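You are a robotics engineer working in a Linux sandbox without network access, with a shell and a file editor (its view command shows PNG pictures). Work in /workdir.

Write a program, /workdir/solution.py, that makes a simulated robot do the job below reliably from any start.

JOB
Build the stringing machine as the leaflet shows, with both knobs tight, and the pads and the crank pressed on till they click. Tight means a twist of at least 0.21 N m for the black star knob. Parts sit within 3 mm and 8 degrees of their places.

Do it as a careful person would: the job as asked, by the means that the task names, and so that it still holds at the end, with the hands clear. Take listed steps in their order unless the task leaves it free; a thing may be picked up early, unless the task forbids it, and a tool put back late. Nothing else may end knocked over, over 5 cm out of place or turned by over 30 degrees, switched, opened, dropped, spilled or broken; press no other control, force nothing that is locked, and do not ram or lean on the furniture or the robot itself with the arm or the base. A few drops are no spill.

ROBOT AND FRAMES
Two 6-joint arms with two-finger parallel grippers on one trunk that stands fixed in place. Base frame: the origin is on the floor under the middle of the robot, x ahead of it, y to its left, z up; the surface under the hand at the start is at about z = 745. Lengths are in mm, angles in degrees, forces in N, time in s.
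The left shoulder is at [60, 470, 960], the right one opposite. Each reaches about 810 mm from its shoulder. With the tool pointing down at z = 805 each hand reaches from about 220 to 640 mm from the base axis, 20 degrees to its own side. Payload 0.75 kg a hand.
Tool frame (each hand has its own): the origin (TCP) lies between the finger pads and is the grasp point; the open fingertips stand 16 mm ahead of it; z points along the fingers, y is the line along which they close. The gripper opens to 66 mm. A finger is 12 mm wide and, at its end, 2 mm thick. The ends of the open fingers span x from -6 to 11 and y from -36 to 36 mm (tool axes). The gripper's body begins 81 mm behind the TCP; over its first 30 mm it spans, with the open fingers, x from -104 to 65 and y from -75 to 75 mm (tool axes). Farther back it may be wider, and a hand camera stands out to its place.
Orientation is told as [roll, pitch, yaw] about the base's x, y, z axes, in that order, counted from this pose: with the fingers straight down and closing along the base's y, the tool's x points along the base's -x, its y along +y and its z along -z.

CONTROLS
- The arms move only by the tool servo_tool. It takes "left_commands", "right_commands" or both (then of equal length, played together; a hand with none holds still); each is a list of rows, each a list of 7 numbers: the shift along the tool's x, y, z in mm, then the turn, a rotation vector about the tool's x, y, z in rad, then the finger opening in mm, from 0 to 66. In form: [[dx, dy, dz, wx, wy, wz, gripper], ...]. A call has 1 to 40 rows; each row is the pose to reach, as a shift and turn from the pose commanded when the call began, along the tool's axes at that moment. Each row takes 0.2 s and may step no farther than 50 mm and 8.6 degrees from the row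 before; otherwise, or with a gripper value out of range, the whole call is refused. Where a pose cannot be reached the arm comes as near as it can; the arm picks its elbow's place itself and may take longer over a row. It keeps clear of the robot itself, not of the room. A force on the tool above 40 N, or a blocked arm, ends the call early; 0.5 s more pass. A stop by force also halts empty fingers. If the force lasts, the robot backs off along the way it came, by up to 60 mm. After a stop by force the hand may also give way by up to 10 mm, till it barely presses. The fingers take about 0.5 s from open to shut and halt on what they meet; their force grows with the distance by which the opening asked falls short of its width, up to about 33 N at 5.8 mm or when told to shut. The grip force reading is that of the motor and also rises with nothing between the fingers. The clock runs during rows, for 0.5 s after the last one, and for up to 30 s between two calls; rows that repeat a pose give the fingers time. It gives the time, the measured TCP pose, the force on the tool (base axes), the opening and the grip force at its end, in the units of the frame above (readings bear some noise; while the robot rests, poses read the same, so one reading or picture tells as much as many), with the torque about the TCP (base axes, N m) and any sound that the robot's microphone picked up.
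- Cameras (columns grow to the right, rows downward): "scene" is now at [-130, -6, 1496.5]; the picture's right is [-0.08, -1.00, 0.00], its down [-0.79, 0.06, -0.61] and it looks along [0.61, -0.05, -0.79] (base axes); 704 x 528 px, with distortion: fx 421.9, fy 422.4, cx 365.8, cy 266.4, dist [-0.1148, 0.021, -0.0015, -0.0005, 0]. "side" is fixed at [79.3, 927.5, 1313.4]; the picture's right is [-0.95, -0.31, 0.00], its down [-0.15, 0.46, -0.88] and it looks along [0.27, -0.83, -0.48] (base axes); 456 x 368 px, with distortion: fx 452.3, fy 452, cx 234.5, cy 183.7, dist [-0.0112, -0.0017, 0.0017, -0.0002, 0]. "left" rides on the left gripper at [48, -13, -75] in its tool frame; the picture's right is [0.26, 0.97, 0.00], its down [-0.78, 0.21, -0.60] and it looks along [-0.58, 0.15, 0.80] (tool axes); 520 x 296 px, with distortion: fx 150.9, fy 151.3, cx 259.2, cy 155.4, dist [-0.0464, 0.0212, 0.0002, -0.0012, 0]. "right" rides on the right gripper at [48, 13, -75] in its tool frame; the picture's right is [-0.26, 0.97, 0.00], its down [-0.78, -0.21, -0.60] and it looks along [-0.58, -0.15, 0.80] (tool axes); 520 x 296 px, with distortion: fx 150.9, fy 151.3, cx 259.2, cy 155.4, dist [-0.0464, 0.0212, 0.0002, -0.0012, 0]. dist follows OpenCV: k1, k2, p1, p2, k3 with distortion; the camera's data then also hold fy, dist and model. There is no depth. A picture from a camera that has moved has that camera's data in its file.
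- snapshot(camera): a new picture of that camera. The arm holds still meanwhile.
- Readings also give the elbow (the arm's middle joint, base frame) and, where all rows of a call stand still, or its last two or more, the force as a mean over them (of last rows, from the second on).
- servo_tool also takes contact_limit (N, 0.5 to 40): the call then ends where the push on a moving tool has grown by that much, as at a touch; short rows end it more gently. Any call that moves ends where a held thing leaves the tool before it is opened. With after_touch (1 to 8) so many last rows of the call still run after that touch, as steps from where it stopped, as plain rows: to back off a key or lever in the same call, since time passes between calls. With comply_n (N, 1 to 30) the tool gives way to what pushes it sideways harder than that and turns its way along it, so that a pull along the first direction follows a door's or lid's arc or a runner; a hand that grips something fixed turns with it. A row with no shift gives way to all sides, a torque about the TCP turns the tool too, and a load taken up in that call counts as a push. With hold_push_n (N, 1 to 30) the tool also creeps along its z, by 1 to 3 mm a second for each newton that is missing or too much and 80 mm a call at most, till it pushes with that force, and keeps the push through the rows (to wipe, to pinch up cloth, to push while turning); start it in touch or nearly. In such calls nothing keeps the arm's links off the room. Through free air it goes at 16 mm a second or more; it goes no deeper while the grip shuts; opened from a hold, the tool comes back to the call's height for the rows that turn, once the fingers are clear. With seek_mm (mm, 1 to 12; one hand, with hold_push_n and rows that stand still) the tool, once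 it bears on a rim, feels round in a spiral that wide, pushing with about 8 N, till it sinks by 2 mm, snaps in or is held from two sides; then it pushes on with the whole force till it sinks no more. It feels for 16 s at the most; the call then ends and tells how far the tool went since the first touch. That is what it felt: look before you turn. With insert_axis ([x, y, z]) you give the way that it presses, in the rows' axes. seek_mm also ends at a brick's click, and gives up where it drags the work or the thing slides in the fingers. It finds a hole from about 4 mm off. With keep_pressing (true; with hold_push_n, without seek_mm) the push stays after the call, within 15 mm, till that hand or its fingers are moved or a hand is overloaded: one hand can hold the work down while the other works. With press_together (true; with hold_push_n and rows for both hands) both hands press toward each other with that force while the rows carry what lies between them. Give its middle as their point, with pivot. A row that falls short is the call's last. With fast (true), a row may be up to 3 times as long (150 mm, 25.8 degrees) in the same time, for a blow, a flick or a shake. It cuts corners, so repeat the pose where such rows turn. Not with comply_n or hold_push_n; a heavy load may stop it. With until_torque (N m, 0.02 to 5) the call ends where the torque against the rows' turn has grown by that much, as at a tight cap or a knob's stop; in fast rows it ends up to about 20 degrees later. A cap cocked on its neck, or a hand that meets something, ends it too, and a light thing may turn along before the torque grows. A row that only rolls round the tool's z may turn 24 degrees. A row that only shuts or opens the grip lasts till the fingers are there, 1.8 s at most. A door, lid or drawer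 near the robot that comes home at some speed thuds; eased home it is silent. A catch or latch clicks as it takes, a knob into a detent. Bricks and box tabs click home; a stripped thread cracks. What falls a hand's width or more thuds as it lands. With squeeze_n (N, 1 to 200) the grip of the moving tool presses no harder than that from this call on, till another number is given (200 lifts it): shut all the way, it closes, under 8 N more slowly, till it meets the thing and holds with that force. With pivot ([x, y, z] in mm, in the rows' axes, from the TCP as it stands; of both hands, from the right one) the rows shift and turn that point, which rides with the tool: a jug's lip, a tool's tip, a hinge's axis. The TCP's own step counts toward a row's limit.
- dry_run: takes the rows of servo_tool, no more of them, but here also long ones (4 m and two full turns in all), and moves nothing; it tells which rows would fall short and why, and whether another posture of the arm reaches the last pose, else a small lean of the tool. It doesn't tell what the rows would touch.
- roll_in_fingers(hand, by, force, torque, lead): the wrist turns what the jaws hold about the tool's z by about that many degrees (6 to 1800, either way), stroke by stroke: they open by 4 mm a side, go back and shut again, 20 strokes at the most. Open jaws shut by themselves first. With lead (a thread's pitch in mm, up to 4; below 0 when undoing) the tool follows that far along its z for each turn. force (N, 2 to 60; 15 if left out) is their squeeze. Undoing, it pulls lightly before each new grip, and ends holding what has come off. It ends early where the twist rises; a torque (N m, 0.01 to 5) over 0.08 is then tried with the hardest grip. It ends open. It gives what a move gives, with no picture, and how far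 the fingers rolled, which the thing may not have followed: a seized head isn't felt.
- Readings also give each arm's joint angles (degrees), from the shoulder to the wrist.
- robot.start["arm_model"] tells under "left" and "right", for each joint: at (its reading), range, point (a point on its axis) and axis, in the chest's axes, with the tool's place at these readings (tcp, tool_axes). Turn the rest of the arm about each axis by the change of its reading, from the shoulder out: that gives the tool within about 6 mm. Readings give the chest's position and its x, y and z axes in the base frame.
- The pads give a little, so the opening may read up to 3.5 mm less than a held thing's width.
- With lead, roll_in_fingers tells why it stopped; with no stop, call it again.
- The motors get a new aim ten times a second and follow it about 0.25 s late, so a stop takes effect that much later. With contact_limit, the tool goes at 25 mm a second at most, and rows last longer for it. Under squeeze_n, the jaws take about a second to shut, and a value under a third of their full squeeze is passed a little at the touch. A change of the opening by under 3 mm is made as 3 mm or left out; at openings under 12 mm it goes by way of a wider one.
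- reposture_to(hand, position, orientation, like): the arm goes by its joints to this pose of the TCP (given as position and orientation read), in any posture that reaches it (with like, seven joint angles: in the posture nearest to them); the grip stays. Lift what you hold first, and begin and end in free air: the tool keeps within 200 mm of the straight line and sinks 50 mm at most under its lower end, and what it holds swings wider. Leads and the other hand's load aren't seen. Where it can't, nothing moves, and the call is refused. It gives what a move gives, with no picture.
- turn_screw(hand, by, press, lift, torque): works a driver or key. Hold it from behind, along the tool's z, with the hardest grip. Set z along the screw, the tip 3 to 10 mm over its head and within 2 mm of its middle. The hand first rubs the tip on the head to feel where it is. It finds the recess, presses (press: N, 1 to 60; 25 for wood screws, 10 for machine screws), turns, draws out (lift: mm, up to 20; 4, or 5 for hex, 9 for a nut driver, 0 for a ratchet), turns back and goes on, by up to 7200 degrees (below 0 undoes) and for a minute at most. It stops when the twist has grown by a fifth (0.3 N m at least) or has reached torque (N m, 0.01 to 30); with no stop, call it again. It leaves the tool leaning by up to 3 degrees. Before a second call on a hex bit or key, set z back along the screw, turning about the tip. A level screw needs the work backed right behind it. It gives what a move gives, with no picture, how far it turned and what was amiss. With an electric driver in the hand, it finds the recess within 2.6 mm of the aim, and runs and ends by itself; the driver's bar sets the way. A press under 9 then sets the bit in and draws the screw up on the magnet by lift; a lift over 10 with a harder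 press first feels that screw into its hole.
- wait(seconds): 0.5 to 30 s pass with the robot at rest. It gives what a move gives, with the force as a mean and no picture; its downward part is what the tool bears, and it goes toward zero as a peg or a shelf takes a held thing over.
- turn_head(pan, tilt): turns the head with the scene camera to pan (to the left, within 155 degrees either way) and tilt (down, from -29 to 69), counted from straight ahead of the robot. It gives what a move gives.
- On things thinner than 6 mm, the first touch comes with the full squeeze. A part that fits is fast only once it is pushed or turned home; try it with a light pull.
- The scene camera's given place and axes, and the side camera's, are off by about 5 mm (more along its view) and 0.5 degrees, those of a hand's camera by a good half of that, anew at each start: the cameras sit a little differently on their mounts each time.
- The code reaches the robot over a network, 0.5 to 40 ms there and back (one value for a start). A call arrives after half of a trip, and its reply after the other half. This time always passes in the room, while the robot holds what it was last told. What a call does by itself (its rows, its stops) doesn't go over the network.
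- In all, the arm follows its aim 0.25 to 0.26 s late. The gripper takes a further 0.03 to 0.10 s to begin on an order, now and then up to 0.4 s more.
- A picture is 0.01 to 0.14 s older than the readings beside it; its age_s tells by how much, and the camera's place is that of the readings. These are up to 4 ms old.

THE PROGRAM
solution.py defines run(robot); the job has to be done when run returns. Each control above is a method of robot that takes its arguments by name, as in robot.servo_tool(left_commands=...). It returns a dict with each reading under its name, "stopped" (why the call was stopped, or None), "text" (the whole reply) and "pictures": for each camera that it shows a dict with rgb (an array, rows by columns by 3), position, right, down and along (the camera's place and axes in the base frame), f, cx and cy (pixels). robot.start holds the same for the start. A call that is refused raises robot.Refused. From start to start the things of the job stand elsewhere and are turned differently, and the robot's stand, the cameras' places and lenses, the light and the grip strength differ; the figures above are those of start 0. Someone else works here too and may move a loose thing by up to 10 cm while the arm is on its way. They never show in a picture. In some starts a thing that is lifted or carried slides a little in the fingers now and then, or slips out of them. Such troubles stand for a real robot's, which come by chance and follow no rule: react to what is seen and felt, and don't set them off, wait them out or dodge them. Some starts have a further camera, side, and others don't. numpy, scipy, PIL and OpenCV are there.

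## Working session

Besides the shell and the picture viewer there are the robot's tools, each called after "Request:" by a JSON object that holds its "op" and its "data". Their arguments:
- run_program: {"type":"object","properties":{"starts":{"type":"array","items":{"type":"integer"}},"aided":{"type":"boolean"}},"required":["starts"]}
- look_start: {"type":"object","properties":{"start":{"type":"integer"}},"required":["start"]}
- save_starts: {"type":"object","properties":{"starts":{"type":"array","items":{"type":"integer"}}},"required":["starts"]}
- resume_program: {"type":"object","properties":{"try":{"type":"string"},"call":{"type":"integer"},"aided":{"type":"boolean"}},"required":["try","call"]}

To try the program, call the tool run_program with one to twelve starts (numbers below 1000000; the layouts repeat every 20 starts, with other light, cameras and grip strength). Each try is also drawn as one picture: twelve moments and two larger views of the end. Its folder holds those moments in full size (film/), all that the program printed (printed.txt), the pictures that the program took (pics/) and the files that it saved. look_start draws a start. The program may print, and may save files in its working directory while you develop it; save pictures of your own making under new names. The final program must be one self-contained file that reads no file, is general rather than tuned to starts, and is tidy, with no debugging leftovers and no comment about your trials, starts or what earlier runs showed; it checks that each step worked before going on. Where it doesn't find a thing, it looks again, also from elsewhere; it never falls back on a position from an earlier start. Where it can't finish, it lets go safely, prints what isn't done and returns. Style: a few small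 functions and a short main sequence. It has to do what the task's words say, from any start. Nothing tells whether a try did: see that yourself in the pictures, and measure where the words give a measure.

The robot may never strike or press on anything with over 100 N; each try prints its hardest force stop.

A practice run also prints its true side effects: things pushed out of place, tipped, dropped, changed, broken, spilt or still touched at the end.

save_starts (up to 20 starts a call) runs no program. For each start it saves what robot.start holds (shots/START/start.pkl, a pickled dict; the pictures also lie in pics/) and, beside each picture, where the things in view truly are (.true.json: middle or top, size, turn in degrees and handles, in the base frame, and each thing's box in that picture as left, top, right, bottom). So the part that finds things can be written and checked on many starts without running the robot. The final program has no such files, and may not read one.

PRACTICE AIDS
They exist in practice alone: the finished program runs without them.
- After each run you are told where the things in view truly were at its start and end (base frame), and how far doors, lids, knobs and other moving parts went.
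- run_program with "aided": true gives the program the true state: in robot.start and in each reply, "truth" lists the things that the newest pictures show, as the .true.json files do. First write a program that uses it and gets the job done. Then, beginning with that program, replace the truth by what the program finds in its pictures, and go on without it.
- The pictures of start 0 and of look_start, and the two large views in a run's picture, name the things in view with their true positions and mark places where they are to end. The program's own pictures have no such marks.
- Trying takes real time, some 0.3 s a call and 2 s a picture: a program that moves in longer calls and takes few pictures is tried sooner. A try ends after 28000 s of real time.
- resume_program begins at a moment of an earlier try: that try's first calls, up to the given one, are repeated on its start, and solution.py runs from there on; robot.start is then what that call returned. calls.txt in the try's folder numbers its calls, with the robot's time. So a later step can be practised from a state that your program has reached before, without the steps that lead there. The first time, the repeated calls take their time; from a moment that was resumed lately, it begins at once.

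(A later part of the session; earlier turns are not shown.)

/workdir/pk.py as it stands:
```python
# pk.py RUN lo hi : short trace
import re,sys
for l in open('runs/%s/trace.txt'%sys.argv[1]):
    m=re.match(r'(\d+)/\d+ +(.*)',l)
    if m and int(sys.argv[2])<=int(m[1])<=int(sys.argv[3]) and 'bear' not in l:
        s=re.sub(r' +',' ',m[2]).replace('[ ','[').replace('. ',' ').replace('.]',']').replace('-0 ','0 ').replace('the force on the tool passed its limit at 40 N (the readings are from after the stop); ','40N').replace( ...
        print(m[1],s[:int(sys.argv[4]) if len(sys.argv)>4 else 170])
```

```bash
cd /workdir && cat src/e_arm.py src/j_steps.py src/k_hands.py
```

```text
# ---------------------------------------------------------------- an arm that learns its own errors

OPEN = 66.0
FRICTION = np.array([0.3, 0.22, 0.2, 0.11, 0.1, 0.3]) * DEG
STIFFNESS = np.array([75, 220, 210, 55, 92, 55])
ERROR_SPREADS = np.r_[[2.5 * DEG] * 6, 9, 9, 7, [0.5 * DEG] * 3, [2.5] * 3, [0.4 * DEG] * 3]


class Setback(Exception):
    """A step did not work out and has to be tried anew."""


def hand_at(tool, opening):
    return [Body(HOUSING, tool)] + [Body(FINGERS[s], tool @ pose((0, s * opening / 2, 0))) for s in (1, -1)]


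def sag(side, joints, load=0.0):
    """How far the soft joints give way under the arm's own weight and a load in N."""
    tool, axes, points = chain(side, joints)
    out = (points - points[0])[:, :2] @ [np.cos(joints[0]), -side * np.sin(joints[0])]
    torques = (np.cross(tool[:3, 3] - points, -Z * load) * axes).sum(1) / 1000
    return np.array([0, out[4] / 400, (out[4] - out[2]) / 545, 0, 0, 0]) * DEG + torques / STIFFNESS


class Arm:
    """One arm. Tool poses are true ones, in the frame in which the table and the machine's base are placed.

    errors holds the joints' offsets, the step of the arm's foot and the step of the camera on its mount.
    """

    def __init__(self, robot, name):
        self.robot, self.name, self.side = robot, name, 1 if name == "left" else -1
        self.errors = np.zeros(18)
        self.opening, self.way, self.trim = OPEN, np.ones(6), np.zeros(6)
        self.held, self.as_taken, self.in_hand, self.width, self.load, self.other = None, None, None, 0.0, 0.0, None
        self.pressing, self.adrift, self.clicked = 0.0, False, False
        self.note(robot.start)
        self.aim = self.joints
        camera = chain(self.side, self.joints)[0] @ camera_mount(self.side)
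        self.picture_offset = np.array(robot.start["pictures"][name]["position"]) - camera[:3, 3]

    def note(self, reply):
        self.reply = reply
        self.joints = joints_for(self.side, pose_as_read(self.reading("position"), self.reading("orientation")))
        self.gap = self.reading("finger_gap")
        self.clicked |= bool(re.search("heard:.*(snap|click)", reply["text"]))

    def reading(self, what):
        return self.reply[f"{self.name}_{what}"]

    def foot(self):
        place = pose(shoulder(self.side))
        return nudged(place, self.errors[6:12]) @ inverse(place)

    def mount(self):
        return nudged(camera_mount(self.side), self.errors[12:])

    def tool(self, joints=None):
        return self.foot() @ chain(self.side, (self.joints if joints is None else joints) + self.errors[:6])[0]

    def joints_to(self, tool):
        return joints_for(self.side, inverse(self.foot()) @ tool) - self.errors[:6]

    def camera_steps(self, joints):
        """The camera's pose, and its step (6 x 18) for each of the errors."""
        tool = self.tool(joints)
        camera = tool @ self.mount()
        foot = levered(camera[:3, 3] - shoulder(self.side))
        turns = joint_steps(self.side, joints + self.errors[:6], camera[:3, 3] - self.errors[6:9])
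        return camera, np.c_[turns, foot, np.kron(np.eye(2), tool[:3, :3])]

    def look(self):
        view = View(self.robot.snapshot(camera=self.name)["pictures"][self.name])
        view.joints = joints_for(self.side, shifted(view.told, -self.picture_offset) @ inverse(camera_mount(self.side)))
        view.gap = self.gap
        self.place_view(view)
        return view

    def place_view(self, view, rest=np.zeros(6)):
        """Sets the view's pose by what the arm has learnt, but for the step in rest."""
        view.tool = self.tool(view.joints)
        view.guess, view.sure = view.tool @ self.mount(), sureness(0.4, 0.12)
        view.pose = nudged(view.guess, rest)
        view.blockers = [Body(FINGERS[s], view.tool @ pose((0, s * view.gap / 2, 0)), margin=2.5) for s in (1, -1)]

    def correct(self, step, views):
        self.errors = self.errors + step
        for view in views:
            self.place_view(view, gap_between(view.pose, view.guess))

    def send(self, aims, **options):
        """Commands the joint angles in aims one after the other, with rows put in where a step is too long."""
        path = [self.aim]
        for aim in aims:
            step = gap_between(chain(self.side, aim)[0], chain(self.side, path[-1])[0])
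            count = int(max(np.linalg.norm(step[:3]) / 44, np.linalg.norm(step[3:]) / (8 * DEG))) + 1
            path += list(np.linspace(path[-1], aim, count + 1)[1:])
        for first in range(1, len(path), 40):
            stopped = self.play(path[first:first + 40], options)
            if stopped:
                break
        if self.held and self.gap < self.width - 6:
            name, self.held, self.load = self.held.kind.name, None, 0.0
            raise Setback(f"the {name} slipped out of the {self.name} hand")
        return not stopped

    def rows_to(self, tools):
        steps = [inverse(chain(self.side, self.aim)[0]) @ tool for tool in tools]
        return {f"{self.name}_commands": [[*map(float, np.r_[step[:3, 3], spin_of(step), self.opening])] for step in steps]}

    def may_go(self, tool):
        """Whether the robot lets the hand come this near to its own body."""
        tool = shifted(chain(self.side, self.joints_to(tool))[0], -2 * (X + Z))
        return (clearance(hand_at(tool, OPEN), [Body(PLATE, np.eye(4))], 45) >= 45
                or "no clear posture" not in self.robot.dry_run(**self.rows_to([tool]))["text"])

    def play(self, aims, options):
        """One call of servo_tool. A stop takes the commands of both arms back to where the arms are."""
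        reply = self.robot.servo_tool(**self.rows_to([chain(self.side, aim)[0] for aim in aims]), **options)
        self.aim = aims[-1]
        for arm in (self, self.other):
            arm.note(reply)
            if reply["stopped"]:
                arm.lose_track()
        astray = abs(self.aim - self.joints).max() > 10 * DEG
        if astray or "hold_push_n" in options:
            self.lose_track()
        if reply["stopped"] and self.other.pressing and not self.pressing:
            self.other.bear_down(self.other.pressing)
            self.note(reply)
        return reply["stopped"] or astray

    def aims_for(self, path):
        """Commands that lead the joints along the path in spite of sag and friction."""
        aims, last = [], self.joints
        self.way[1] *= not self.overtaxed(self.tool())
        for joints in path:
            moving = abs(joints - last) > 0.2 * DEG
            self.way, last = np.where(moving, np.sign(joints - last), self.way), np.where(moving, joints, last)
            give = sag(self.side, joints, self.load)
            aims.append(joints - give + self.trim + (FRICTION + 0.42 * abs(give)) * self.way)
        return aims

    def follow(self, corners, pace=1.0):
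        """Goes through the joint angles in corners, gently at both ends. False if it was stopped."""
        corners = np.array([self.joints, *corners])
        lengths = [max(abs(b - a).max() / (6 * DEG), abs(b - a).sum() / (7 * DEG),
                       np.linalg.norm(gap_between(self.tool(b), self.tool(a))[:3]) / 32, 1e-3)
                   for a, b in zip(corners, corners[1:])]
        marks = np.r_[0, np.cumsum(lengths)] / pace
        count = int(np.ceil(marks[-1])) + 2
        speeds = np.minimum(1, np.minimum(np.arange(count) + 1, count - np.arange(count)) / 2.5)
        times = np.cumsum(speeds) / speeds.sum() * marks[-1]
        return self.send(self.aims_for(np.array([np.interp(times, marks, column) for column in corners.T]).T))

    def overtaxed(self, tool):
        """Whether the shoulder is too weak to lift the load from this pose."""
        return self.load > 0 and self.reach(tool) > 585

    def tipped(self, tool, most):
        """The pose, tipped inward about the held part by as many degrees as it takes for the shoulder not to rise."""
        pivot = pose((tool @ self.in_hand)[:3, 3])
        axis = unit(np.cross(Z, pivot[:3, 3] - shoulder(self.side)))
        tools = np.array([pivot @ pose(axes=spin(axis * tip * DEG)) @ inverse(pivot) @ tool for tip in np.arange(0, most, 0.1)])
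        return tools[abs(self.joints_to(tools)[:, 1] - self.joints[1]).argmin()]

    def sparing(self, tool):
        return self.tipped(tool, 9) if self.overtaxed(tool) and self.overtaxed(self.tool()) else tool

    def draw_in(self):
        """Brings the load up and nearer by the elbow and the wrist alone."""
        here = self.tool()
        inward = (self.reach(here) - 560) * unit((shoulder(self.side) - here[:3, 3]) * (1 - Z))
        self.follow([self.joints_to(self.tipped(shifted(here, step), 45)) for step in (Z * 55, Z * 75 + inward)], 0.5)

    def slide_to(self, tool, pace=0.4):
        """Moves the tool in a straight line."""
        here = self.tool()
        step = gap_between(self.sparing(tool), here)
        count = int(np.linalg.norm(step[:3]) / 25) + 1
        return self.follow([self.joints_to(nudged(here, step * (k + 1) / count)) for k in range(count)], pace)

    def settle(self, tool, within=1.0):
        """Backs off a little and comes again from above till the tool rests at the pose. Tells if it got near."""
        way = np.where(self.joints_to(tool) - self.joints_to(shifted(tool, Z * 10)) < -0.05 * DEG, -1, 1)
        way[1] *= not self.overtaxed(tool)
        for count, gain in enumerate((0, 0.7, 0.5, 0.4, 0.3, 0.3, 0.3, 0.3, 0.3)):
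            if self.miss(tool) < within * (1 + count / 10):
                break
            goal = self.joints_to(self.sparing(tool))
            error = goal - self.joints
            trim = self.trim + error * np.where((abs(error) > 0.6 * DEG) & (gain > 0), 0.8, gain)
            self.trim = np.clip(trim, -1.5 * DEG, 1.5 * DEG)
            self.send(self.aims_for([goal - way * DEG * back for back in (0.7, 0.7, 0.45, 0.2, 0.0)]))
        return self.miss(tool) < 2.5

    def miss(self, tool):
        """How far the tool is off the pose, counting mostly what lies sideways."""
        return np.linalg.norm(gap_between(self.tool(), self.sparing(tool)) * [1, 1, 0.3, 35, 35, 35])

    def reach(self, at):
        """How far out from the shoulder the pose is."""
        return np.linalg.norm((at[:3, 3] - shoulder(self.side))[:2])

    def above(self, tool):
        """How far the tool is over the pose."""
        return self.tool()[2, 3] - tool[2, 3]

    def jump_to(self, joints):
        """Goes by the joints in free air, which also makes the commanded pose known again."""
        aim = joints - sag(self.side, joints, self.load)
        tool = chain(self.side, aim)[0]
        turns = Rotation.from_matrix(tool[:3, :3] @ POINTING_DOWN).as_euler("xyz", degrees=True)
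        try:
            self.note(self.robot.reposture_to(hand=self.name, position=tool[:3, 3].tolist(), orientation=turns.tolist(),
                                              like=np.insert(aim / DEG, 2, 0).tolist()))
            self.aim, self.trim, self.adrift = aim, np.zeros(6), False
        except self.robot.Refused:
            self.lose_track()

    def lose_track(self):
        """Takes the commanded pose to be where the arm is."""
        self.aim, self.trim, self.adrift = self.joints - sag(self.side, self.joints, self.load), np.zeros(6), True

    def fingers_to(self, opening):
        self.opening = opening
        self.send([self.aim] * 2)

    def bear_down(self, force):
        """From a touch, builds up a straight downward push with the spring of the joints."""
        steps = [sag(self.side, self.joints, share * force) - sag(self.side, self.joints) for share in (0.2, 0.45, 0.7, 0.9, 1, 1)]
        return self.send([self.aim + step for step in steps])

    def seek(self, force, width=4):
        return self.send([self.aim] * 3, hold_push_n=force, seek_mm=width, insert_axis=(-self.tool()[2, :3]).tolist())


# ---------------------------------------------------------------- the leaflet

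PITCH = 1.25
TIGHT = 0.62  # N m as read, of which up to 0.2 are the joints' friction


class Step:
    """A part's place on the base or on an earlier step's part.

    entries are the heights over its seat at which it meets a tip or a shoulder; play is how far it can turn there.
    locks is the step whose part it keeps from turning. Up to the height in low it counts as seated; glare makes
    a pale part look nearer than it is.
    """

    def __init__(self, kind, on, at, entries, play=0.5, locks=None):
        self.kind, self.on, self.at, self.entries, self.play, self.locks = KINDS[kind], on, at, entries, play, locks
        self.clicks, self.screws = kind in ("pad", "crank"), kind == "knob"
        self.low = 5.5 if self.kind.colour == PALE else 2.6
        self.part, self.fast, self.done = None, False, False

    def parent(self, world):
        return self.on.part if self.on else world.base

    def seat(self, world):
        return self.parent(world).pose @ self.at

    def mouth(self, world):
        """The place over which the part starts down: its seat, or for the pin the hole in the bar."""
        return self.locks.part.pose @ inverse(self.locks.at) @ self.at if self.kind.name == "pin" else self.seat(world)

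    def hold(self, world, part, offset):
        """Counts the part as built, at an offset from its seat."""
        self.part, part.parent, part.guess = part, self.parent(world), self.at @ offset
        part.pose = self.seat(world) @ offset
        part.sure = sureness([0.5, 0.5, 0.05], [0.05, 0.05, self.play])
        world.built.append(part)

    def take_back(self, world):
        """Counts the part as a loose one again."""
        part, self.part = self.part, None
        part.parent, part.sure, part.even, part.inspected = None, None, False, True
        world.built.remove(part)
        world.loose.append(part)

    def side(self, world):
        """The side of the arm that has to do it while the other holds the bar down; 0 if that needs no holding."""
        return np.sign(self.seat(world)[1, 3] - world.base.pose[1, 3]) if self.on else 0


def leaflet():
    bar = Step("bar", None, flat(0, 0, DECK + 12), (24,), 1.5)
    forks = [Step("fork", bar, flat(x, 0, 59, np.pi * (x > 0)), (23, 8), 3) for x in (-POST, POST)]
    return [Step("ring", None, flat(0, 0, DECK), (36,)), bar, Step("pin", None, flat(*BUSH, DECK + 3.7), (22, 8.3), locks=bar),
            *(Step("tower", bar, flat(x, 0, 14), (68, 53), 3) for x in (-POST, POST)), *forks,
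            *(Step("knob", bar, flat(fork.at[0, 3], 0, 68.2), (14,), 8, fork) for fork in forks),
            *(Step("pad", fork, flat(*pin, 9.2), (13,)) for fork in forks[::-1] for pin in FORK_PINS),
            Step("wheel", None, flat(*SPINDLE, DECK + 46), (54, 43.5)),
            Step("drum", None, flat(*SPINDLE, DECK + 56.2), (44, 33)),
            Step("crank", None, flat(*SPINDLE, DECK + 90), (10,), 3)]


# ---------------------------------------------------------------- taking and setting down


def search(world, spots, views=(), floors=FLOORS):
    find_parts(world, world.cover(spots, views), spots, floors)


def search_for_missing(world):
    """Looks for missing parts round the place where one was last seen, and then all over the table."""
    spots = table_spots(world, True)
    apart = np.linalg.norm((spots - world.last_seen)[:, :2], axis=1)
    left = spots[:, 1] > world.base.pose[1, 3]
    nearer = left == (world.last_seen[1] > world.base.pose[1, 3])
    for chosen in (apart < 130, apart < 260, nearer, ~nearer):
        if world.missing() and chosen.any():
            search(world, spots[chosen])


def inspect(world, part):
    """Refits a loose part to close pictures, those of a lying pad along its bore; forgets it if it isn't there."""
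    bore = part.pose[:3, 2]
    sights = (unit(bore - 0.7 * Z), unit(-bore - 0.7 * Z), -Z) if part.kind.name == "pad" and abs(bore[2]) < 0.7 else [None] * 3
    views = world.look_round(part, sights)
    world.loose.remove(part)
    world.last_seen = part.middle()
    seen = improved(world, part, views) if views else part
    if seen.merit < 0.4:
        raise Setback(f"the {part.kind.name} is no longer where it was")
    part.pose, part.merit, part.even, part.inspected = seen.pose, seen.merit, seen.even, True
    world.loose.append(part)


def sight(world, arm):
    """Measures how the part lies in the hand. Gives the step from where the arm takes its tool to be to where it is.

    It counts as slid or swung round in the fingers only if that fits the picture clearly better, a small part the more so.
    """
    shape, view = arm.held.shape, arm.look()
    world.measure([view], held=[Body(shape, view.tool @ arm.in_hand, margin=3)])
    for finger in view.blockers[:2]:
        finger.margin = 0.5
    tool = view.pose @ inverse(arm.mount())
    axes, tries = np.kron(np.eye(2), tool[:3, :3]), []
    firm = axes @ sureness([0.65, 0.5, 0.4], [0.4, 0.8, 0.7]) @ axes.T
    firm = np.linalg.inv(np.linalg.inv(firm) + np.diag([0, 0, 1, 0, 0, 0]))
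    slack = axes @ sureness([2, 0.6, 2], [0.6, 5, 0.7]) @ axes.T
    doubt = np.clip((20 / shape.radius) ** 2, 0.03, 0.35)
    starts = [(slid, 0, firm, 0.08 * (slid > 0) + slid / 100) for slid in (0, 3, 6, 9)]
    starts += [(slid, swung, slack, doubt + slid / 50) for slid in (0, 5) for swung in (0, -10, 10)]
    for slid, swung, sure, handicap in starts:
        at = tool @ pose(Z * 10, spin(Y * swung * DEG)) @ pose(-Z * 10) @ arm.as_taken
        body = Body(shape, shifted(at, -Z * slid), sure)
        fit([view], [body], (), (2.5, 1.5) if sure is firm else (4, 2.5, 1.5), still=True)
        tries.append((np.divide(*agreement([view], [body])) - handicap, body.pose))
    arm.in_hand = inverse(tool) @ max(tries, key=lambda t: t[0])[1]
    return tool @ inverse(view.tool)


def take(world, arm, source, index):
    """Takes and lifts a loose part. False if a look from above asks for a closer look and a new plan."""
    part, grip, width = source.part, source.grips.poses[index[2]], source.grips.widths[index[2]]
    part.pose, arm.opening = source.poses[index[1]], source.openings[index]
    world.travel(arm, arm.joints_to(backed_off(part.pose @ grip, 60)))
    view = arm.look()
    seen = Part(part.kind, part.pose)
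    seen.sure = sureness([2, 2, 0.05], [0.05, 0.05, 3]) if part.even else sureness(1, 2)
    fit([view], [seen], world.things([part]), (3, 2, 1.5), still=True)
    world.loose.remove(part)
    there = merit(world, seen, [view])
    world.loose.append(part)
    if there < (0.15 if part.inspected else 0.4):
        part.inspected, part.merit = False, 0.0
        return False
    part.pose, world.last_seen = seen.pose, seen.middle()
    tool = part.pose @ grip
    start = backed_off(tool, np.clip(carry(part.pose, part.shape.corners)[:, 2].max() - tool[2, 3] + 22, 10, 30))
    world.loose.remove(part)
    world.tried_grips.append(tool)
    arm.slide_to(start)
    arm.settle(start, 1.2)
    if not arm.slide_to(tool, 0.25) or arm.above(tool) > 3.5:
        raise Setback(f"the fingers didn't get down to the {part.kind.name}")
    arm.fingers_to(0)
    if not width - 6.5 < arm.gap < width + 4.5:
        raise Setback(f"the fingers closed to {arm.gap:.0f} mm on the {part.kind.name}")
    off = gap_between(inverse(arm.tool()) @ part.pose, inverse(grip))
    arm.held, arm.in_hand, arm.width = part, nudged(inverse(grip), off * [1, 0, 1, 0, 1, 0]), arm.gap
    arm.as_taken, arm.load = arm.in_hand, source.grips.load
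    if not arm.slide_to(shifted(arm.tool(), Z * 55)):
        raise Setback(f"the {part.kind.name} is stuck")
    return True


def draw_out(arm, rise):
    """Lifts the held part, gently at first. False if it is stuck."""
    start = arm.tool()
    arm.slide_to(shifted(start, Z * 18), 0.25)
    if arm.above(start) < 8:
        arm.follow([arm.joints], 0.2)
        return False
    return arm.slide_to(shifted(start, Z * rise), 0.25)


def hover(world, arm, place, height):
    """Brings the held part to a height over its place, which is a function as that place is measured anew.

    Gives the tool pose that has the part in its place.
    """
    world.travel(arm, arm.joints_to(arm.sparing(shifted(place() @ inverse(arm.in_hand), Z * (height + 10)))))
    world.last_seen = place()[:3, 3]
    tool = inverse(sight(world, arm)) @ place() @ inverse(arm.in_hand)
    if leeway(arm.joints_to(tool)) < -4 or world.room(hand_at(tool, arm.gap)[:1], (), 3) < 2:
        raise Setback(f"the {arm.held.kind.name} has shifted too far in the hand")
    arm.slide_to(shifted(tool, Z * height))
    return tool


def let_go(world, arm, rise):
    arm.held, arm.load = None, 0.0
    wide = min(arm.width + 20, OPEN)
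    arm.fingers_to(wide if clearance(hand_at(arm.tool(), wide), world.loose, 4) > 3 else min(arm.width + 11, OPEN))
    arm.slide_to(backed_off(arm.tool(), rise))


def leave(world, arm, at):
    """Lets go of the held part, which then lies loose at the pose."""
    part = arm.held
    let_go(world, arm, 45)
    part.pose, part.merit, part.even, part.inspected = at, 0.0, True, False
    world.loose.append(part)


def put(world, arm, at):
    tool = hover(world, arm, lambda: at, 24)
    arm.settle(shifted(tool, Z * 18), 1.5)
    arm.slide_to(shifted(tool, -Z * 1.5), 0.2)
    leave(world, arm, at)


def put_aside(world, arm):
    """Sets what the hand holds on a free spot that suits the way it is held, or else back where it was taken."""
    grips = Grips(arm.held.shape, [(inverse(arm.in_hand), arm.width + 2, 0.0)], arm.load, -np.inf)
    stops = stops_for(world, arm.held, arm.tool()[:3, 3], side=arm.side, grips=grips)
    for stop in sorted(stops, key=lambda stop: stop.costs.min()):
        with contextlib.suppress(Setback):
            return put(world, arm, stop.poses[stop.best()[1]])
    return put(world, arm, arm.held.pose)


def fetch(world, kind, side, goal_for, help_out):
    """Takes a part of the kind in a grip that suits its goal, setting it down on the way where that is needed.

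    help_out puts the other hand in its place by the goal. Gives the arm and the pose that the part is to have.
    """
    parts = sorted((part for part in world.loose if part.kind is kind), key=lambda part: -side * part.middle()[1])
    for _ in range(10):
        if not parts:
            break
        part = parts[0]
        if not (part.plain() or part.inspected):
            inspect(world, part)
        goal = goal_for(part)
        legs = next_leg(world, part, goal)[1]
        if not legs:
            part.inspected, part.merit = False, 0.0
            parts.pop(0)
            continue
        source, target, hand, grip = legs[0]
        arm, at = world.arms[hand], target.poses[target.choice(hand, grip)[1]]
        index = source.choice(hand, grip)
        if target is goal and crowding(lifting(source.tools[index[1:]], 60), goal.beside) < 2:
            help_out()
        else:
            let_up(world)
        if take(world, arm, source, index):
            if target is goal:
                help_out()
                return arm, at
            put(world, arm, at)
    raise Setback(f"no {kind.name} could be taken")


def touch(world, arm, tool):
    """Sets the shut fingertips down at the pose."""
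    arm.opening = 0.0
    world.travel(arm, arm.joints_to(drawn_back(tool, 40)))
    arm.slide_to(shifted(tool, Z * 12))
    arm.settle(shifted(tool, Z * 7), 1.5)
    arm.slide_to(shifted(tool, -Z * 2), 0.2)


def hold_down(world, arm, tool):
    if tool is not None and not arm.pressing:
        touch(world, arm, tool)
        arm.pressing, world.other_hand = 18.0, hand_at(arm.tool(), 0)
        arm.bear_down(arm.pressing)


def let_up(world):
    for arm in world.arms:
        if arm.pressing:
            arm.slide_to(shifted(arm.tool(), Z * 12), 0.25)
            arm.pressing, world.other_hand = 0.0, []
            arm.slide_to(drawn_back(arm.tool(), 30))
```

```bash
cd /workdir && cat src/l_build.py src/g_world.py
```

```text
# ---------------------------------------------------------------- building

BY_THE_BEAM = Grips(BAR, grip_at((110, 0, 7), Y, 48, (4,), 0, BOTH))
BY_THE_TAIL = Grips(FORK, grip_at((-29, 0, 4.6), Y, 28, (4,)))
BY_A_PIN = Grips(FORK, (grip for x, y in FORK_PINS for grip in grip_at((x, y, 18), unit(Y * x - X * y), 7.4, (4,), 0, BOTH)))


def helping(world, step):
    """The arm that holds the bar down during a step, its pose for that if it has one, and its hand there."""
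    side = step.side(world)
    arm = world.arms[int(side > 0)]
    tool = holding_pose(world, arm, step.seat(world)[:3, 3]) if side else None
    return arm, tool, [] if tool is None else hand_at(tool, 0)


def peck(arm, tool, above, level, firmly):
    """From a height above the tool pose, lowers the held part onto or past a level. Gives the height reached, or None."""
    if not arm.settle(shifted(tool, Z * above), 0.7 if firmly else 1.5):
        return None
    arm.slide_to(shifted(tool, Z * (level - 7)), 0.15)
    if firmly and level - 3.5 <= arm.above(tool) < level + 0.5:
        arm.slide_to(shifted(tool, Z * (level - 11)), 0.15)
    return arm.above(tool)


def enter(world, arm, step, place):
    """Lowers the held part at its measured place, and then at spots round that, till it sinks past the first entry.

    A part that sinks but a little is first set down well aside, to feel the height of the tip.
    Gives the tool pose that has the part in its place.
    """
    top, touches = step.entries[0], []
    offsets = [spin(Z * (ring * 60 + turn) * DEG) @ X * (1.3 + 0.4 * ring) * (turn > 0) for ring in range(4) for turn in (0, 120, 240, 360)]
    for offset in [None] * (top < 15) + offsets:
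        tool = hover(world, arm, place, top + 12)
        level = max(touches) - tool[2, 3] if touches else top - max((tool @ (arm.as_taken - arm.in_hand))[2, 3], 0)
        aim = shifted(tool, world.base.pose[:3, 0] * 6.5 if offset is None else offset)
        height = peck(arm, aim, max(level, top) + 8, level, offset is not None)
        if height is not None:
            if offset is not None and height < level - 3.5:
                return shifted(aim, Z * (level - top) * bool(touches))
            touches.append(arm.tool()[2, 3])
            arm.slide_to(shifted(arm.tool(), Z * (top + 22 - height)), 0.25)
    raise Setback(f"the {step.kind.name} doesn't go on")


def lower(arm, tool, step):
    """Lowers the held part past the step's further entries, feeling for the way where it catches."""
    for entry in step.entries[1:]:
        if arm.above(tool) > entry - 3:
            arm.slide_to(shifted(tool, Z * (entry - 7)), 0.15)
        if arm.above(tool) > entry - 3:
            arm.seek(6)
            if arm.above(tool) > entry - 3:
                return False
            tool = pose(np.r_[arm.tool()[:2, 3], tool[2, 3]], tool[:3, :3])
    if not step.screws and arm.above(tool) > 2:
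        arm.slide_to(shifted(tool, -Z), 0.18)
    return step.screws or arm.above(tool) < 8


def press(arm, limit):
    """Pushes down harder and harder till something clicks, and takes the push off again. Tells if it got to the limit."""
    start = arm.aim
    while not arm.clicked and arm.reading("contact_force")[2] < limit and abs(arm.aim - start).max() < 8 * DEG:
        if not arm.bear_down(3):
            break
    borne = arm.reading("contact_force")[2] >= limit
    arm.follow([arm.joints], 0.2)
    return borne


def set_on(world, arm, step, like):
    """Brings the held part down on its place as far as it goes; like is its pose there."""
    for _ in range(3):
        tool = enter(world, arm, step, lambda: step.mouth(world) @ like)
        aside = (step.seat(world) - step.mouth(world))[:3, 3] * (1 - Z)
        if np.linalg.norm(aside) > 0.5:
            arm.slide_to(shifted(arm.tool(), aside), 0.15)
        if lower(arm, shifted(tool, aside), step) or not draw_out(arm, step.entries[0] + 22 - arm.above(tool)):
            return step.clicks and press(arm, 30)
    raise Setback(f"the {step.kind.name} doesn't go down")


def mount(world, step):
    """Fetches a part and sets it in the step's place. One that slips out right over it is looked for there."""
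    helper, holding, beside = helping(world, step)
    side, seat, rise = step.side(world), step.seat(world), step.entries[0] + 22
    swings = range(-30, 31, 10) if step.kind.name == "bar" else (0,)
    arm, at = fetch(world, step.kind, side, lambda part: Station(world, part, seat, rise, False, side, beside, swings=swings),
                    lambda: hold_down(world, helper, holding))
    part, like, arm.clicked = arm.held, inverse(seat) @ at, False
    try:
        set_on(world, arm, step, like)
    except Setback:
        if arm.held or np.linalg.norm((arm.tool() @ arm.in_hand - seat)[:2, 3]) > 15:
            raise
    let_go(world, arm, rise)
    step.hold(world, part, flat(0, 0, 0, wrapped(yaw_of(like), 2 * np.pi / step.kind.turns)))
    step.fast = arm.clicked if step.clicks else not step.screws
    let_up(world)


def gauge(world, step):
    """Looks at the step's place and gives the part's height over its seat; raises Setback if it isn't there."""
    part = step.part
    views = world.look_round(part)
    world.measure(views, [part])
    world.built.remove(part)
    tries, turns = [], {"knob": (0, 20, 40), "bar": range(-36, 37, 3), "fork": range(-6, 7, 3)}.get(step.kind.name, (0,))
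    for height, turn in itertools.product((0, 3.5, 7.5, *step.entries), turns):
        trial = Part(step.kind, step.seat(world) @ flat(0, 0, height, turn * DEG))
        trial.sure = sureness([0.7, 0.7, 3], [1, 1, max(step.play, 2)])
        fit(views, [trial], world.things(), (3, 2, 1.5), still=True)
        tries.append((merit(world, trial, views) - height / 400, trial.pose))
    share, seen = max(tries, key=lambda t: t[0])
    world.last_seen, found = part.middle(), inverse(step.seat(world)) @ seen
    if share < 0.25:
        if step.done:
            world.built.append(part)
        else:
            step.part = None
        raise Setback(f"the {step.kind.name} isn't seen in its place")
    step.hold(world, part, flat(0, 0, found[2, 3] * (found[2, 3] > step.low), yaw_of(found)))
    world.measure(views)
    return found[2, 3]


def push_home(world, step):
    """Presses the part down with the shut fingertips."""
    part, side = step.part, step.side(world)
    helper, holding, beside = helping(world, step)
    spot = carry(part.pose, [8 * (step.kind.name == "crank"), 0, part.shape.hulls[0][:, 2].max()])
    arm = helper.other if side else world.nearer_arm(spot)
    tool = poke_at(world, arm, spot, beside)[1]
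    if tool is None:
        raise Setback(f"no hand can press the {step.kind.name}")
    hold_down(world, helper, holding)
    arm.clicked = False
    touch(world, arm, tool)
    borne = press(arm, 33 if step.clicks else 16)
    arm.slide_to(drawn_back(arm.tool(), 35))
    step.fast |= borne or arm.clicked
    let_up(world)


def tighten(arm, strokes, height):
    """Turns on in small steps from where the knob began to resist. Tells if the twist rose enough."""
    start, gap = strokes.angle(arm.tool()), arm.gap
    for angle in np.arange(start, start + strokes.SPARE, 1.5):
        step = arm.joints_to(strokes.tool(angle + 1.5, height)) - arm.joints_to(strokes.tool(angle, height))
        arm.send([arm.aim + step] * 2)
        twist = arm.reading("ft_torque")[2]
        if (twist > TIGHT and angle > start + 4) or (twist > 0.45 and arm.gap > gap + 1.2):
            return True
    return False


def screw_down(world, step, height):
    """Turns the knob down stroke by stroke till it is tight."""
    helper, holding, beside = helping(world, step)
    arm, knob = helper.other, step.part
    strokes = plan_strokes(world, arm, knob, step.seat(world), beside)
    hold_down(world, helper, holding)
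    arm.opening = strokes.OPENING
    world.travel(arm, arm.joints_to(strokes.tool(0, 45)))
    view = arm.look()
    world.measure([view])
    strokes.seat = shifted(strokes.seat, (view.guess @ inverse(view.pose) @ step.seat(world) - strokes.seat)[:3, 3])
    arm.slide_to(strokes.tool(0, height))
    for _ in range(int((height / PITCH + 2) * 360 / strokes.span)):
        arm.settle(strokes.tool(0, height), 1.5)
        arm.fingers_to(0)
        if not 22 < arm.gap < 35:
            raise Setback("the fingers missed the knob")
        turned = arm.send(arm.aims_for(arm.joints_to(strokes.arc(0, strokes.span, height - 1.5)[1:])), until_torque=0.25)
        step.fast = not turned and tighten(arm, strokes, height)
        angle = strokes.angle(arm.tool())
        height = max(height - PITCH * angle / 360, 0)
        arm.fingers_to(strokes.OPENING)
        if step.fast:
            break
        if arm.adrift:
            arm.jump_to(arm.joints)
        arm.follow(arm.joints_to(strokes.arc(angle, 0, height + 1)), 1.3)
    arm.slide_to(shifted(arm.tool(), Z * 35))
    let_up(world)


def free_hands(world):
    for arm in world.arms:
        if arm.held and world.room(world.moving_with(arm, arm.tool()), (), 4) < 4 and not draw_out(arm, 50):
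            leave(world, arm, arm.tool() @ arm.in_hand)
        if not (arm.held or arm.pressing) and world.room(hand_at(arm.tool(), arm.gap), world.boards, 15) < 15 or arm.tool()[2, 3] < 810:
            arm.fingers_to(arm.opening if arm.held else min(max(arm.opening, arm.gap + 9), OPEN))
            arm.slide_to(backed_off(arm.tool(), 45))
    let_up(world)
    for arm in world.arms:
        if arm.held:
            put_aside(world, arm)


def withdraw(world):
    if world.furniture:
        free_hands(world)
    for arm in world.arms:
        world.park(arm)
    return True


def persist(world, action, *arguments, tries=14):
    """Repeats an action, recovering from each setback, till it tells that it has worked."""
    troubled = False
    for _ in range(tries):
        try:
            if troubled and world.furniture:
                free_hands(world)
                world.check_base()
                search_for_missing(world)
            troubled = False
            if action(world, *arguments):
                return True
        except (Setback, world.robot.Refused) as trouble:
            print(f"trying again: {trouble}")
            troubled = True
    return False


def prepare(world, step):
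    """Straightens the part that the step will lock, or looks where the clamped fork has its pins."""
    if step.kind.name == "pin":
        persist(world, straighten, step.locks, 0.5, [step.locks], BY_THE_BEAM, tries=4)
    elif step.kind.name == "knob":
        persist(world, straighten, step.locks, 1.3, [step.locks], BY_A_PIN, tries=3)
    elif step.kind.name == "pad":
        step.on.play = 0.7
        gauge(world, step.on)


def advance(world, step):
    """Does what a step still needs. True once the part is seen in its place and is fast."""
    if step.part is None:
        prepare(world, step)
        mount(world, step)
    height = gauge(world, step)
    if step.fast and height < step.low:
        return True
    if step.screws and height < 11:
        screw_down(world, step, height)
    elif step.kind.name in ("pin", "pad", "crank") and height < step.entries[0] - 3:
        push_home(world, step)
    else:
        step.take_back(world)
    return False


def straighten(world, step, within, handles, grips):
    """Takes the play out of a part's heading by closing the fingers round one of the handles, which turn with it."""
    gauge(world, step)
    askew = yaw_of(inverse(step.seat(world)) @ step.part.pose)
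    if abs(askew) < within * DEG:
        return True
    turns = [step.part.pose @ flat(0, 0, 0, -askew * share) @ inverse(step.part.pose) for share in (0, 0.5, 1)]
    ways = [[Station(world, handle.part, turn @ handle.part.pose, 40, True, grips=grips) for turn in turns] for handle in handles]
    first, middle, last = min(ways, key=lambda stations: stations[0].costs.min())
    index, width = first.best(middle, last), grips.widths[0]
    arm, tool, straight = world.arms[index[0]], first.tools[index[1:]], last.tools[index[1:]]
    arm.opening = width + 18
    world.travel(arm, arm.joints_to(shifted(tool, Z * 40)))
    view = arm.look()
    world.measure([view])
    as_read = view.guess @ inverse(view.pose)
    arm.slide_to(as_read @ tool, 0.25)
    arm.slide_to(as_read @ straight, 0.1)
    arm.settle(as_read @ straight, 0.7)
    for opening in (width + 8, width + 4, width, width + 18):
        arm.fingers_to(opening)
    arm.slide_to(shifted(arm.tool(), Z * 40))
    return False


def survey(world):
    views = world.get_bearings()
    world.last_seen = world.base.pose[:3, 3]
    search(world, table_spots(world), views, FLOORS[:2])
    search_for_missing(world)


def build(world, steps):
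    for step in steps:
        world.tried_grips = []
        step.done = persist(world, advance, step)
        if not step.done:
            return
    pin, forks = steps[2], [step for step in steps if step.kind.name == "fork"]
    persist(world, straighten, pin.locks, 0.5, forks, BY_THE_TAIL, tries=3)
    pin.done = False
    pin.done = persist(world, advance, pin)


def run(robot):
    world, steps = World(robot), leaflet()
    try:
        survey(world)
        build(world, steps)
    except (Setback, robot.Refused) as trouble:
        print(f"giving up: {trouble}")
    persist(world, withdraw, tries=3)
    undone = [step.kind.name for step in steps if not step.done]
    print(f"not done: {', '.join(undone)}" if undone else "the stringing machine is built")


# ---------------------------------------------------------------- the workplace and moves through it


class World:
    """The arms, the fixed things, and the parts as far as they have been seen."""

    def __init__(self, robot):
        self.robot, self.arms = robot, [Arm(robot, "left"), Arm(robot, "right")]
        self.base, self.boards, self.furniture, self.loose, self.built = None, [], [], [], []
        self.other_hand, self.last_seen, self.tried_grips = [], None, []
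        self.arms[0].other, self.arms[1].other = self.arms[::-1]

    def things(self, without=()):
        return [b for b in (self.base, *self.boards, *self.loose, *self.built) if b not in without]

    def nearer_arm(self, spot):
        return min(self.arms, key=lambda arm: np.linalg.norm(spot - shoulder(arm.side)))

    def lacking(self, kind):
        return kind.count - sum(part.kind is kind for part in self.loose + self.built)

    def missing(self):
        return [kind for kind in KINDS.values() if self.lacking(kind) and len(kind.grips.poses)]

    def ground(self, points):
        """The height of the table, the board, the base or the bar under each point."""
        heights = np.full(len(points), TABLE)
        for body in (*self.boards, self.base, *(part for part in self.built if part.shape is BAR)):
            slab, local = body.shape.hulls[0], carry(inverse(body.pose), points)
            heights[((local > slab.min(0)) & (local < slab.max(0)))[:, :2].all(1)] = body.pose[2, 3] + slab[:, 2].max()
        return heights

    def room(self, bodies, without=(), within=25.0):
        """The least gap between the bodies and everything else."""
        lowest = min(carry(body.pose, body.shape.corners)[:, 2].min() for body in bodies)
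        return clearance(bodies, self.things(without) + self.furniture + self.other_hand, min(within, lowest - TABLE))

    def moving_with(self, arm, tool):
        return hand_at(tool, arm.opening) + ([Body(arm.held.shape, tool @ arm.in_hand)] if arm.held else [])

    def raised(self, arm, joints, by):
        """The joint angles with the wrist swung up about the shoulder, but not in over it."""
        reach, height = wrist_place(joints)
        inward = reach - np.sqrt(max(reach ** 2 + height ** 2 - (height + by) ** 2, min(reach, 220) ** 2))
        tool, _, points = chain(arm.side, joints)
        step = (joints_for(arm.side, shifted(tool, Z * by - inward * unit((points[4] - points[0]) * (1 - Z)))) - joints)[1:3]
        lifted = joints + np.r_[0, step, 0, -step.sum() * np.cos(joints[3]), 0]
        return np.clip(lifted, JOINT_RANGE[0] + 7 * DEG, JOINT_RANGE[1] - 7 * DEG)

    def route_room(self, arm, corners, enough):
        least = enough
        for a, b in zip(corners, corners[1:]):
            count = int(abs(b - a).sum() / (5 * DEG)) + 2
            for k in range(1, count):
                least = self.room(self.moving_with(arm, arm.tool(a + (b - a) * k / count)), (), least)
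        return least

    def travel(self, arm, goal):
        """Takes the arm to the joint angles in goal by the lowest route that keeps clear."""
        if not arm.other.pressing:
            self.park(arm.other)
        if arm.adrift:
            arm.jump_to(arm.joints)
        if arm.overtaxed(arm.tool()) and np.linalg.norm((arm.tool(goal) - arm.tool())[:2, 3]) > 30:
            arm.draw_in()
        ends = [self.room(self.moving_with(arm, arm.tool(joints)), (), 28) for joints in (arm.joints, goal)]
        best = None
        for height in (0, 930, 980, 1040, 1100, 1170):
            corners = [self.raised(arm, joints, height - arm.tool(joints)[2, 3])
                       for joints in (arm.joints, goal) if arm.tool(joints)[2, 3] < height] + [goal]
            room = self.route_room(arm, [arm.joints, *corners], min(ends))
            if best is None or room > best[0] + 1:
                best = room, corners
            if room >= min(ends) - 1:
                break
        if best[0] < min(ends[0] - 2, 3):
            raise Setback(f"the {arm.name} arm has no clear way")
        if not arm.follow(best[1], 0.7 if arm.held else 1.0):
            raise Setback(f"the {arm.name} arm was stopped on its way")
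        if abs(arm.joints - goal).max() > 2.5 * DEG:
            arm.jump_to(goal)

    def park(self, arm):
        if abs(arm.joints - parked(arm.side)).max() > 10 * DEG:
            if arm.adrift:
                arm.jump_to(arm.joints)
            arm.follow([self.raised(arm, arm.joints, max(0.0, 1010 - arm.tool()[2, 3])), parked(arm.side)], 0.7 if arm.held else 1.0)

    def look_at(self, arm, spot, distance=170, earlier=(), wanted=None, without=()):
        """Takes a hand picture of the spot, along the wanted sight or from another side than the earlier views."""
        others = [unit(spot - view.pose[:3, 3]) for view in earlier]
        choices = []
        for out, aside, roll, far in itertools.product(range(-30, 61, 15), (-36, -18, 0, 18, 36), range(-150, 151, 50), (0, 50)):
            tool = looking(arm, spot, hand_axes(arm, spot, out, aside, roll), distance + far)
            joints = in_reach(arm, tool)
            if joints is not None:
                eye = carry(tool, camera_mount(arm.side)[:3, 3])
                sight = unit(spot - eye)
                cost = abs(joints - arm.joints).max() * 0.3 + far / 60 + 4 * max(0, 0.8 + sight[2])
                cost += sum(12 * max(0, sight @ other - 0.78) for other in others)
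                choices.append((cost + (0 if wanted is None else 12 * (1 - sight @ wanted)), joints, tool, eye))
        screens = [b for b in self.things(without) + self.furniture + self.other_hand
                   if b.shape.distance(carry(inverse(b.pose), [spot]), 12) >= 12]
        for _, joints, tool, eye in sorted(choices, key=lambda choice: choice[0]):
            blocked = any(b.shape.hides(carry(inverse(b.pose), eye), carry(inverse(b.pose), [spot]), 4)[0] for b in screens)
            if not blocked and self.room(self.moving_with(arm, tool)) > 18 and arm.may_go(tool):
                self.travel(arm, joints)
                return arm.look()
        raise Setback(f"the {arm.name} hand can't look at {spot.round()}")

    def look_round(self, part, sights=(None, None)):
        """Close pictures of a part from several sides."""
        arm, views = self.nearer_arm(part.middle()), []
        arm.opening = OPEN
        for wanted in sights:
            with contextlib.suppress(Setback):
                views.append(self.look_at(arm, part.middle(), 150 + min(part.shape.radius, 80), views, wanted, [part]))
        return views

    def measure(self, views, without=(), held=()):
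        """Sets the views and the built parts right by each other."""
        for view in views:
            view.sure = sureness(0.7, 0.15)
            view.blockers += self.other_hand
        fit(views, self.things([*self.loose, *without]), [*self.loose, *without, *held], (4, 2.5, 1.5))

    def check_base(self):
        """Looks whether the machine has been shifted, and follows it if so."""
        views, others = [], self.loose + self.built
        for arm in self.arms:
            with contextlib.suppress(Setback):
                views.append(self.look_at(arm, carry(self.base.pose, (50 - 130 * arm.side, 0, DECK)), 230, wanted=-Z))
        tries = [(max(0.4, 1.15 * np.divide(*agreement(views, [self.base], others))), self.base.pose)]
        for x, y, turn in itertools.product((-15, 0, 15), range(-24, 25, 12), range(-6, 7, 3)):
            trial = Body(BASE, self.base.pose @ flat(x, y, 0, turn * DEG), sureness([8, 8, 0.05], [0.05, 0.05, 3]))
            fit(views, [trial], others, (8, 5, 3, 2, 1.5), still=True)
            tries.append((np.divide(*agreement(views, [trial], others)), trial.pose))
        seen = max(tries, key=lambda t: t[0])[1]
        if abs(carry(seen - self.base.pose, BASE.corners)).max() > 2.5:
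            step = seen @ inverse(self.base.pose)
            for body in (self.base, *self.built):
                body.pose = step @ body.pose

    def cover(self, spots, views=()):
        """Adds hand pictures to the views till each spot has been seen twice from near by."""
        views = list(views)
        for arm in self.arms:
            open_spots = spots[(spots[:, 1] - self.base.pose[1, 3] + 40) * arm.side > 0]
            while True:
                open_spots = open_spots[sum((view.shows(open_spots) for view in views), np.zeros(len(open_spots))) < 2]
                if not len(open_spots):
                    break
                near = np.linalg.norm(open_spots[:, None] - open_spots, axis=2) < 90
                best = np.argmax(near.sum(1) - np.linalg.norm(open_spots - arm.tool()[:3, 3], axis=1) / 100)
                with contextlib.suppress(Setback):
                    views.append(self.look_at(arm, open_spots[best], 250, wanted=-Z))
                open_spots = np.delete(open_spots, best, 0)
        return views

    def scene(self, pan=0):
        """A picture from the head with the arms out of the way, set right by the base and the boards."""
        self.robot.turn_head(pan=pan, tilt=52)
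        view = View(self.robot.snapshot(camera="scene")["pictures"]["scene"])
        if self.base:
            view.sure, view.blockers = sureness(5, 0.5), self.furniture[:1]
            fit([view], [self.base, *self.boards], (), (5, 3, 2, 1.5))
        return view

    def get_bearings(self):
        """Finds the base and the boards and calibrates both arms. Gives the pictures taken."""
        for arm in self.arms:
            arm.jump_to(parked(arm.side))
        for pan in (0, 15, -15, 30, -30):
            view = self.scene(pan)
            self.base = find_base(view)
            if self.base:
                break
        else:
            raise Setback("the machine's base is not to be seen")
        self.boards = find_boards(view, self.base)
        views = []
        for arm in self.arms:
            taken = []
            for turn, enough in ((0, 0.65), (25, 0.6), (-25, 0.5)):
                taken += calibration_views(arm, self.base, turn)
                self.park(arm)
                if calibrate(arm, taken, self.base, self.boards) > enough:
                    break
            else:
                raise Setback(f"the {arm.name} camera's pictures don't fit the base")
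            views += taken
        for board in self.boards:
            board.sure = None
        foot = (self.arms[0].errors[6:9] + self.arms[1].errors[6:9]) / 2
        self.furniture = [Body(PLATE, pose(foot)), Body(LEAFLET, self.base.pose)]
        return views


def table_spots(world, deck=False, spacing=50):
    """Spots over the boards, the table round them and, if asked, the machine's deck, where parts may lie."""
    spots = carry(world.base.pose, [(x, y, 15) for x in range(-440, 580, spacing) for y in range(-270, 200, spacing)
                                    if x < -165 or x > 275 or y < (150 if deck else -70)])
    return spots[spots[:, 0] > world.furniture[0].pose[0, 3] + 205]
```

```bash
cd /workdir && python3 pk.py 051_start83 1020 1275 260 | grep -v "every row"
```

```text
1028 take wheel right True merit 0.68 lean 9 open 66 gap 55.3 [365.8 -249.4 759.1]
1038 peck [0.1 0.3 -0.8]/0 T[-2.7 -1 0.6] y-76 t0 bar 0.2 lean 10 set [0.1 0.7] end [0.2 1.9] lv 53 -2.7
1046 peck [-0.1 0.4 0.9]/1 T[-1.8 -2.5 -0.4] y-76 t12 bar 0.2 lean 11 set [0.5 0 ] end [-0.3 3 ] lv 52 -5.4
1048 > the right : [-1.2, -0.3, -0.5]
1048 lower False [-2.5 3.2 45.4 2.1 -2 0.4] F[19.4 18.6 3.5]
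1058 peck [-0.1 -0.3 1.2]/0 T[-1.1 -3.5 4.1] y-96 t47 bar 0.2 lean 9 set [0.8 0.1] end [-1.4 4.6] lv 54 -6.4
1060 > the right : [-1.2, -0.4, -0.8]
1060 lower False [-1.9 4.9 43.2 0.7 -0.3 -1.2] F[-12.7 -10.8 4.5]
1069 PRINT trying again: the wheel isn't seen in its place
1089 found 5 views [] missing ['wheel']
1116 found 12 views [] missing ['wheel']
1147 found 14 views [] missing ['wheel']
1167 found 9 views [] missing ['wheel']
1167 PRINT trying again: no wheel could be taken
1185 found 5 views [] missing ['wheel']
1212 found 12 views [] missing ['wheel']
1243 found 14 views [] missing ['wheel']
1269 found 11 views [] missing ['wheel']
1269 PRINT trying again: no wheel could be taken
```

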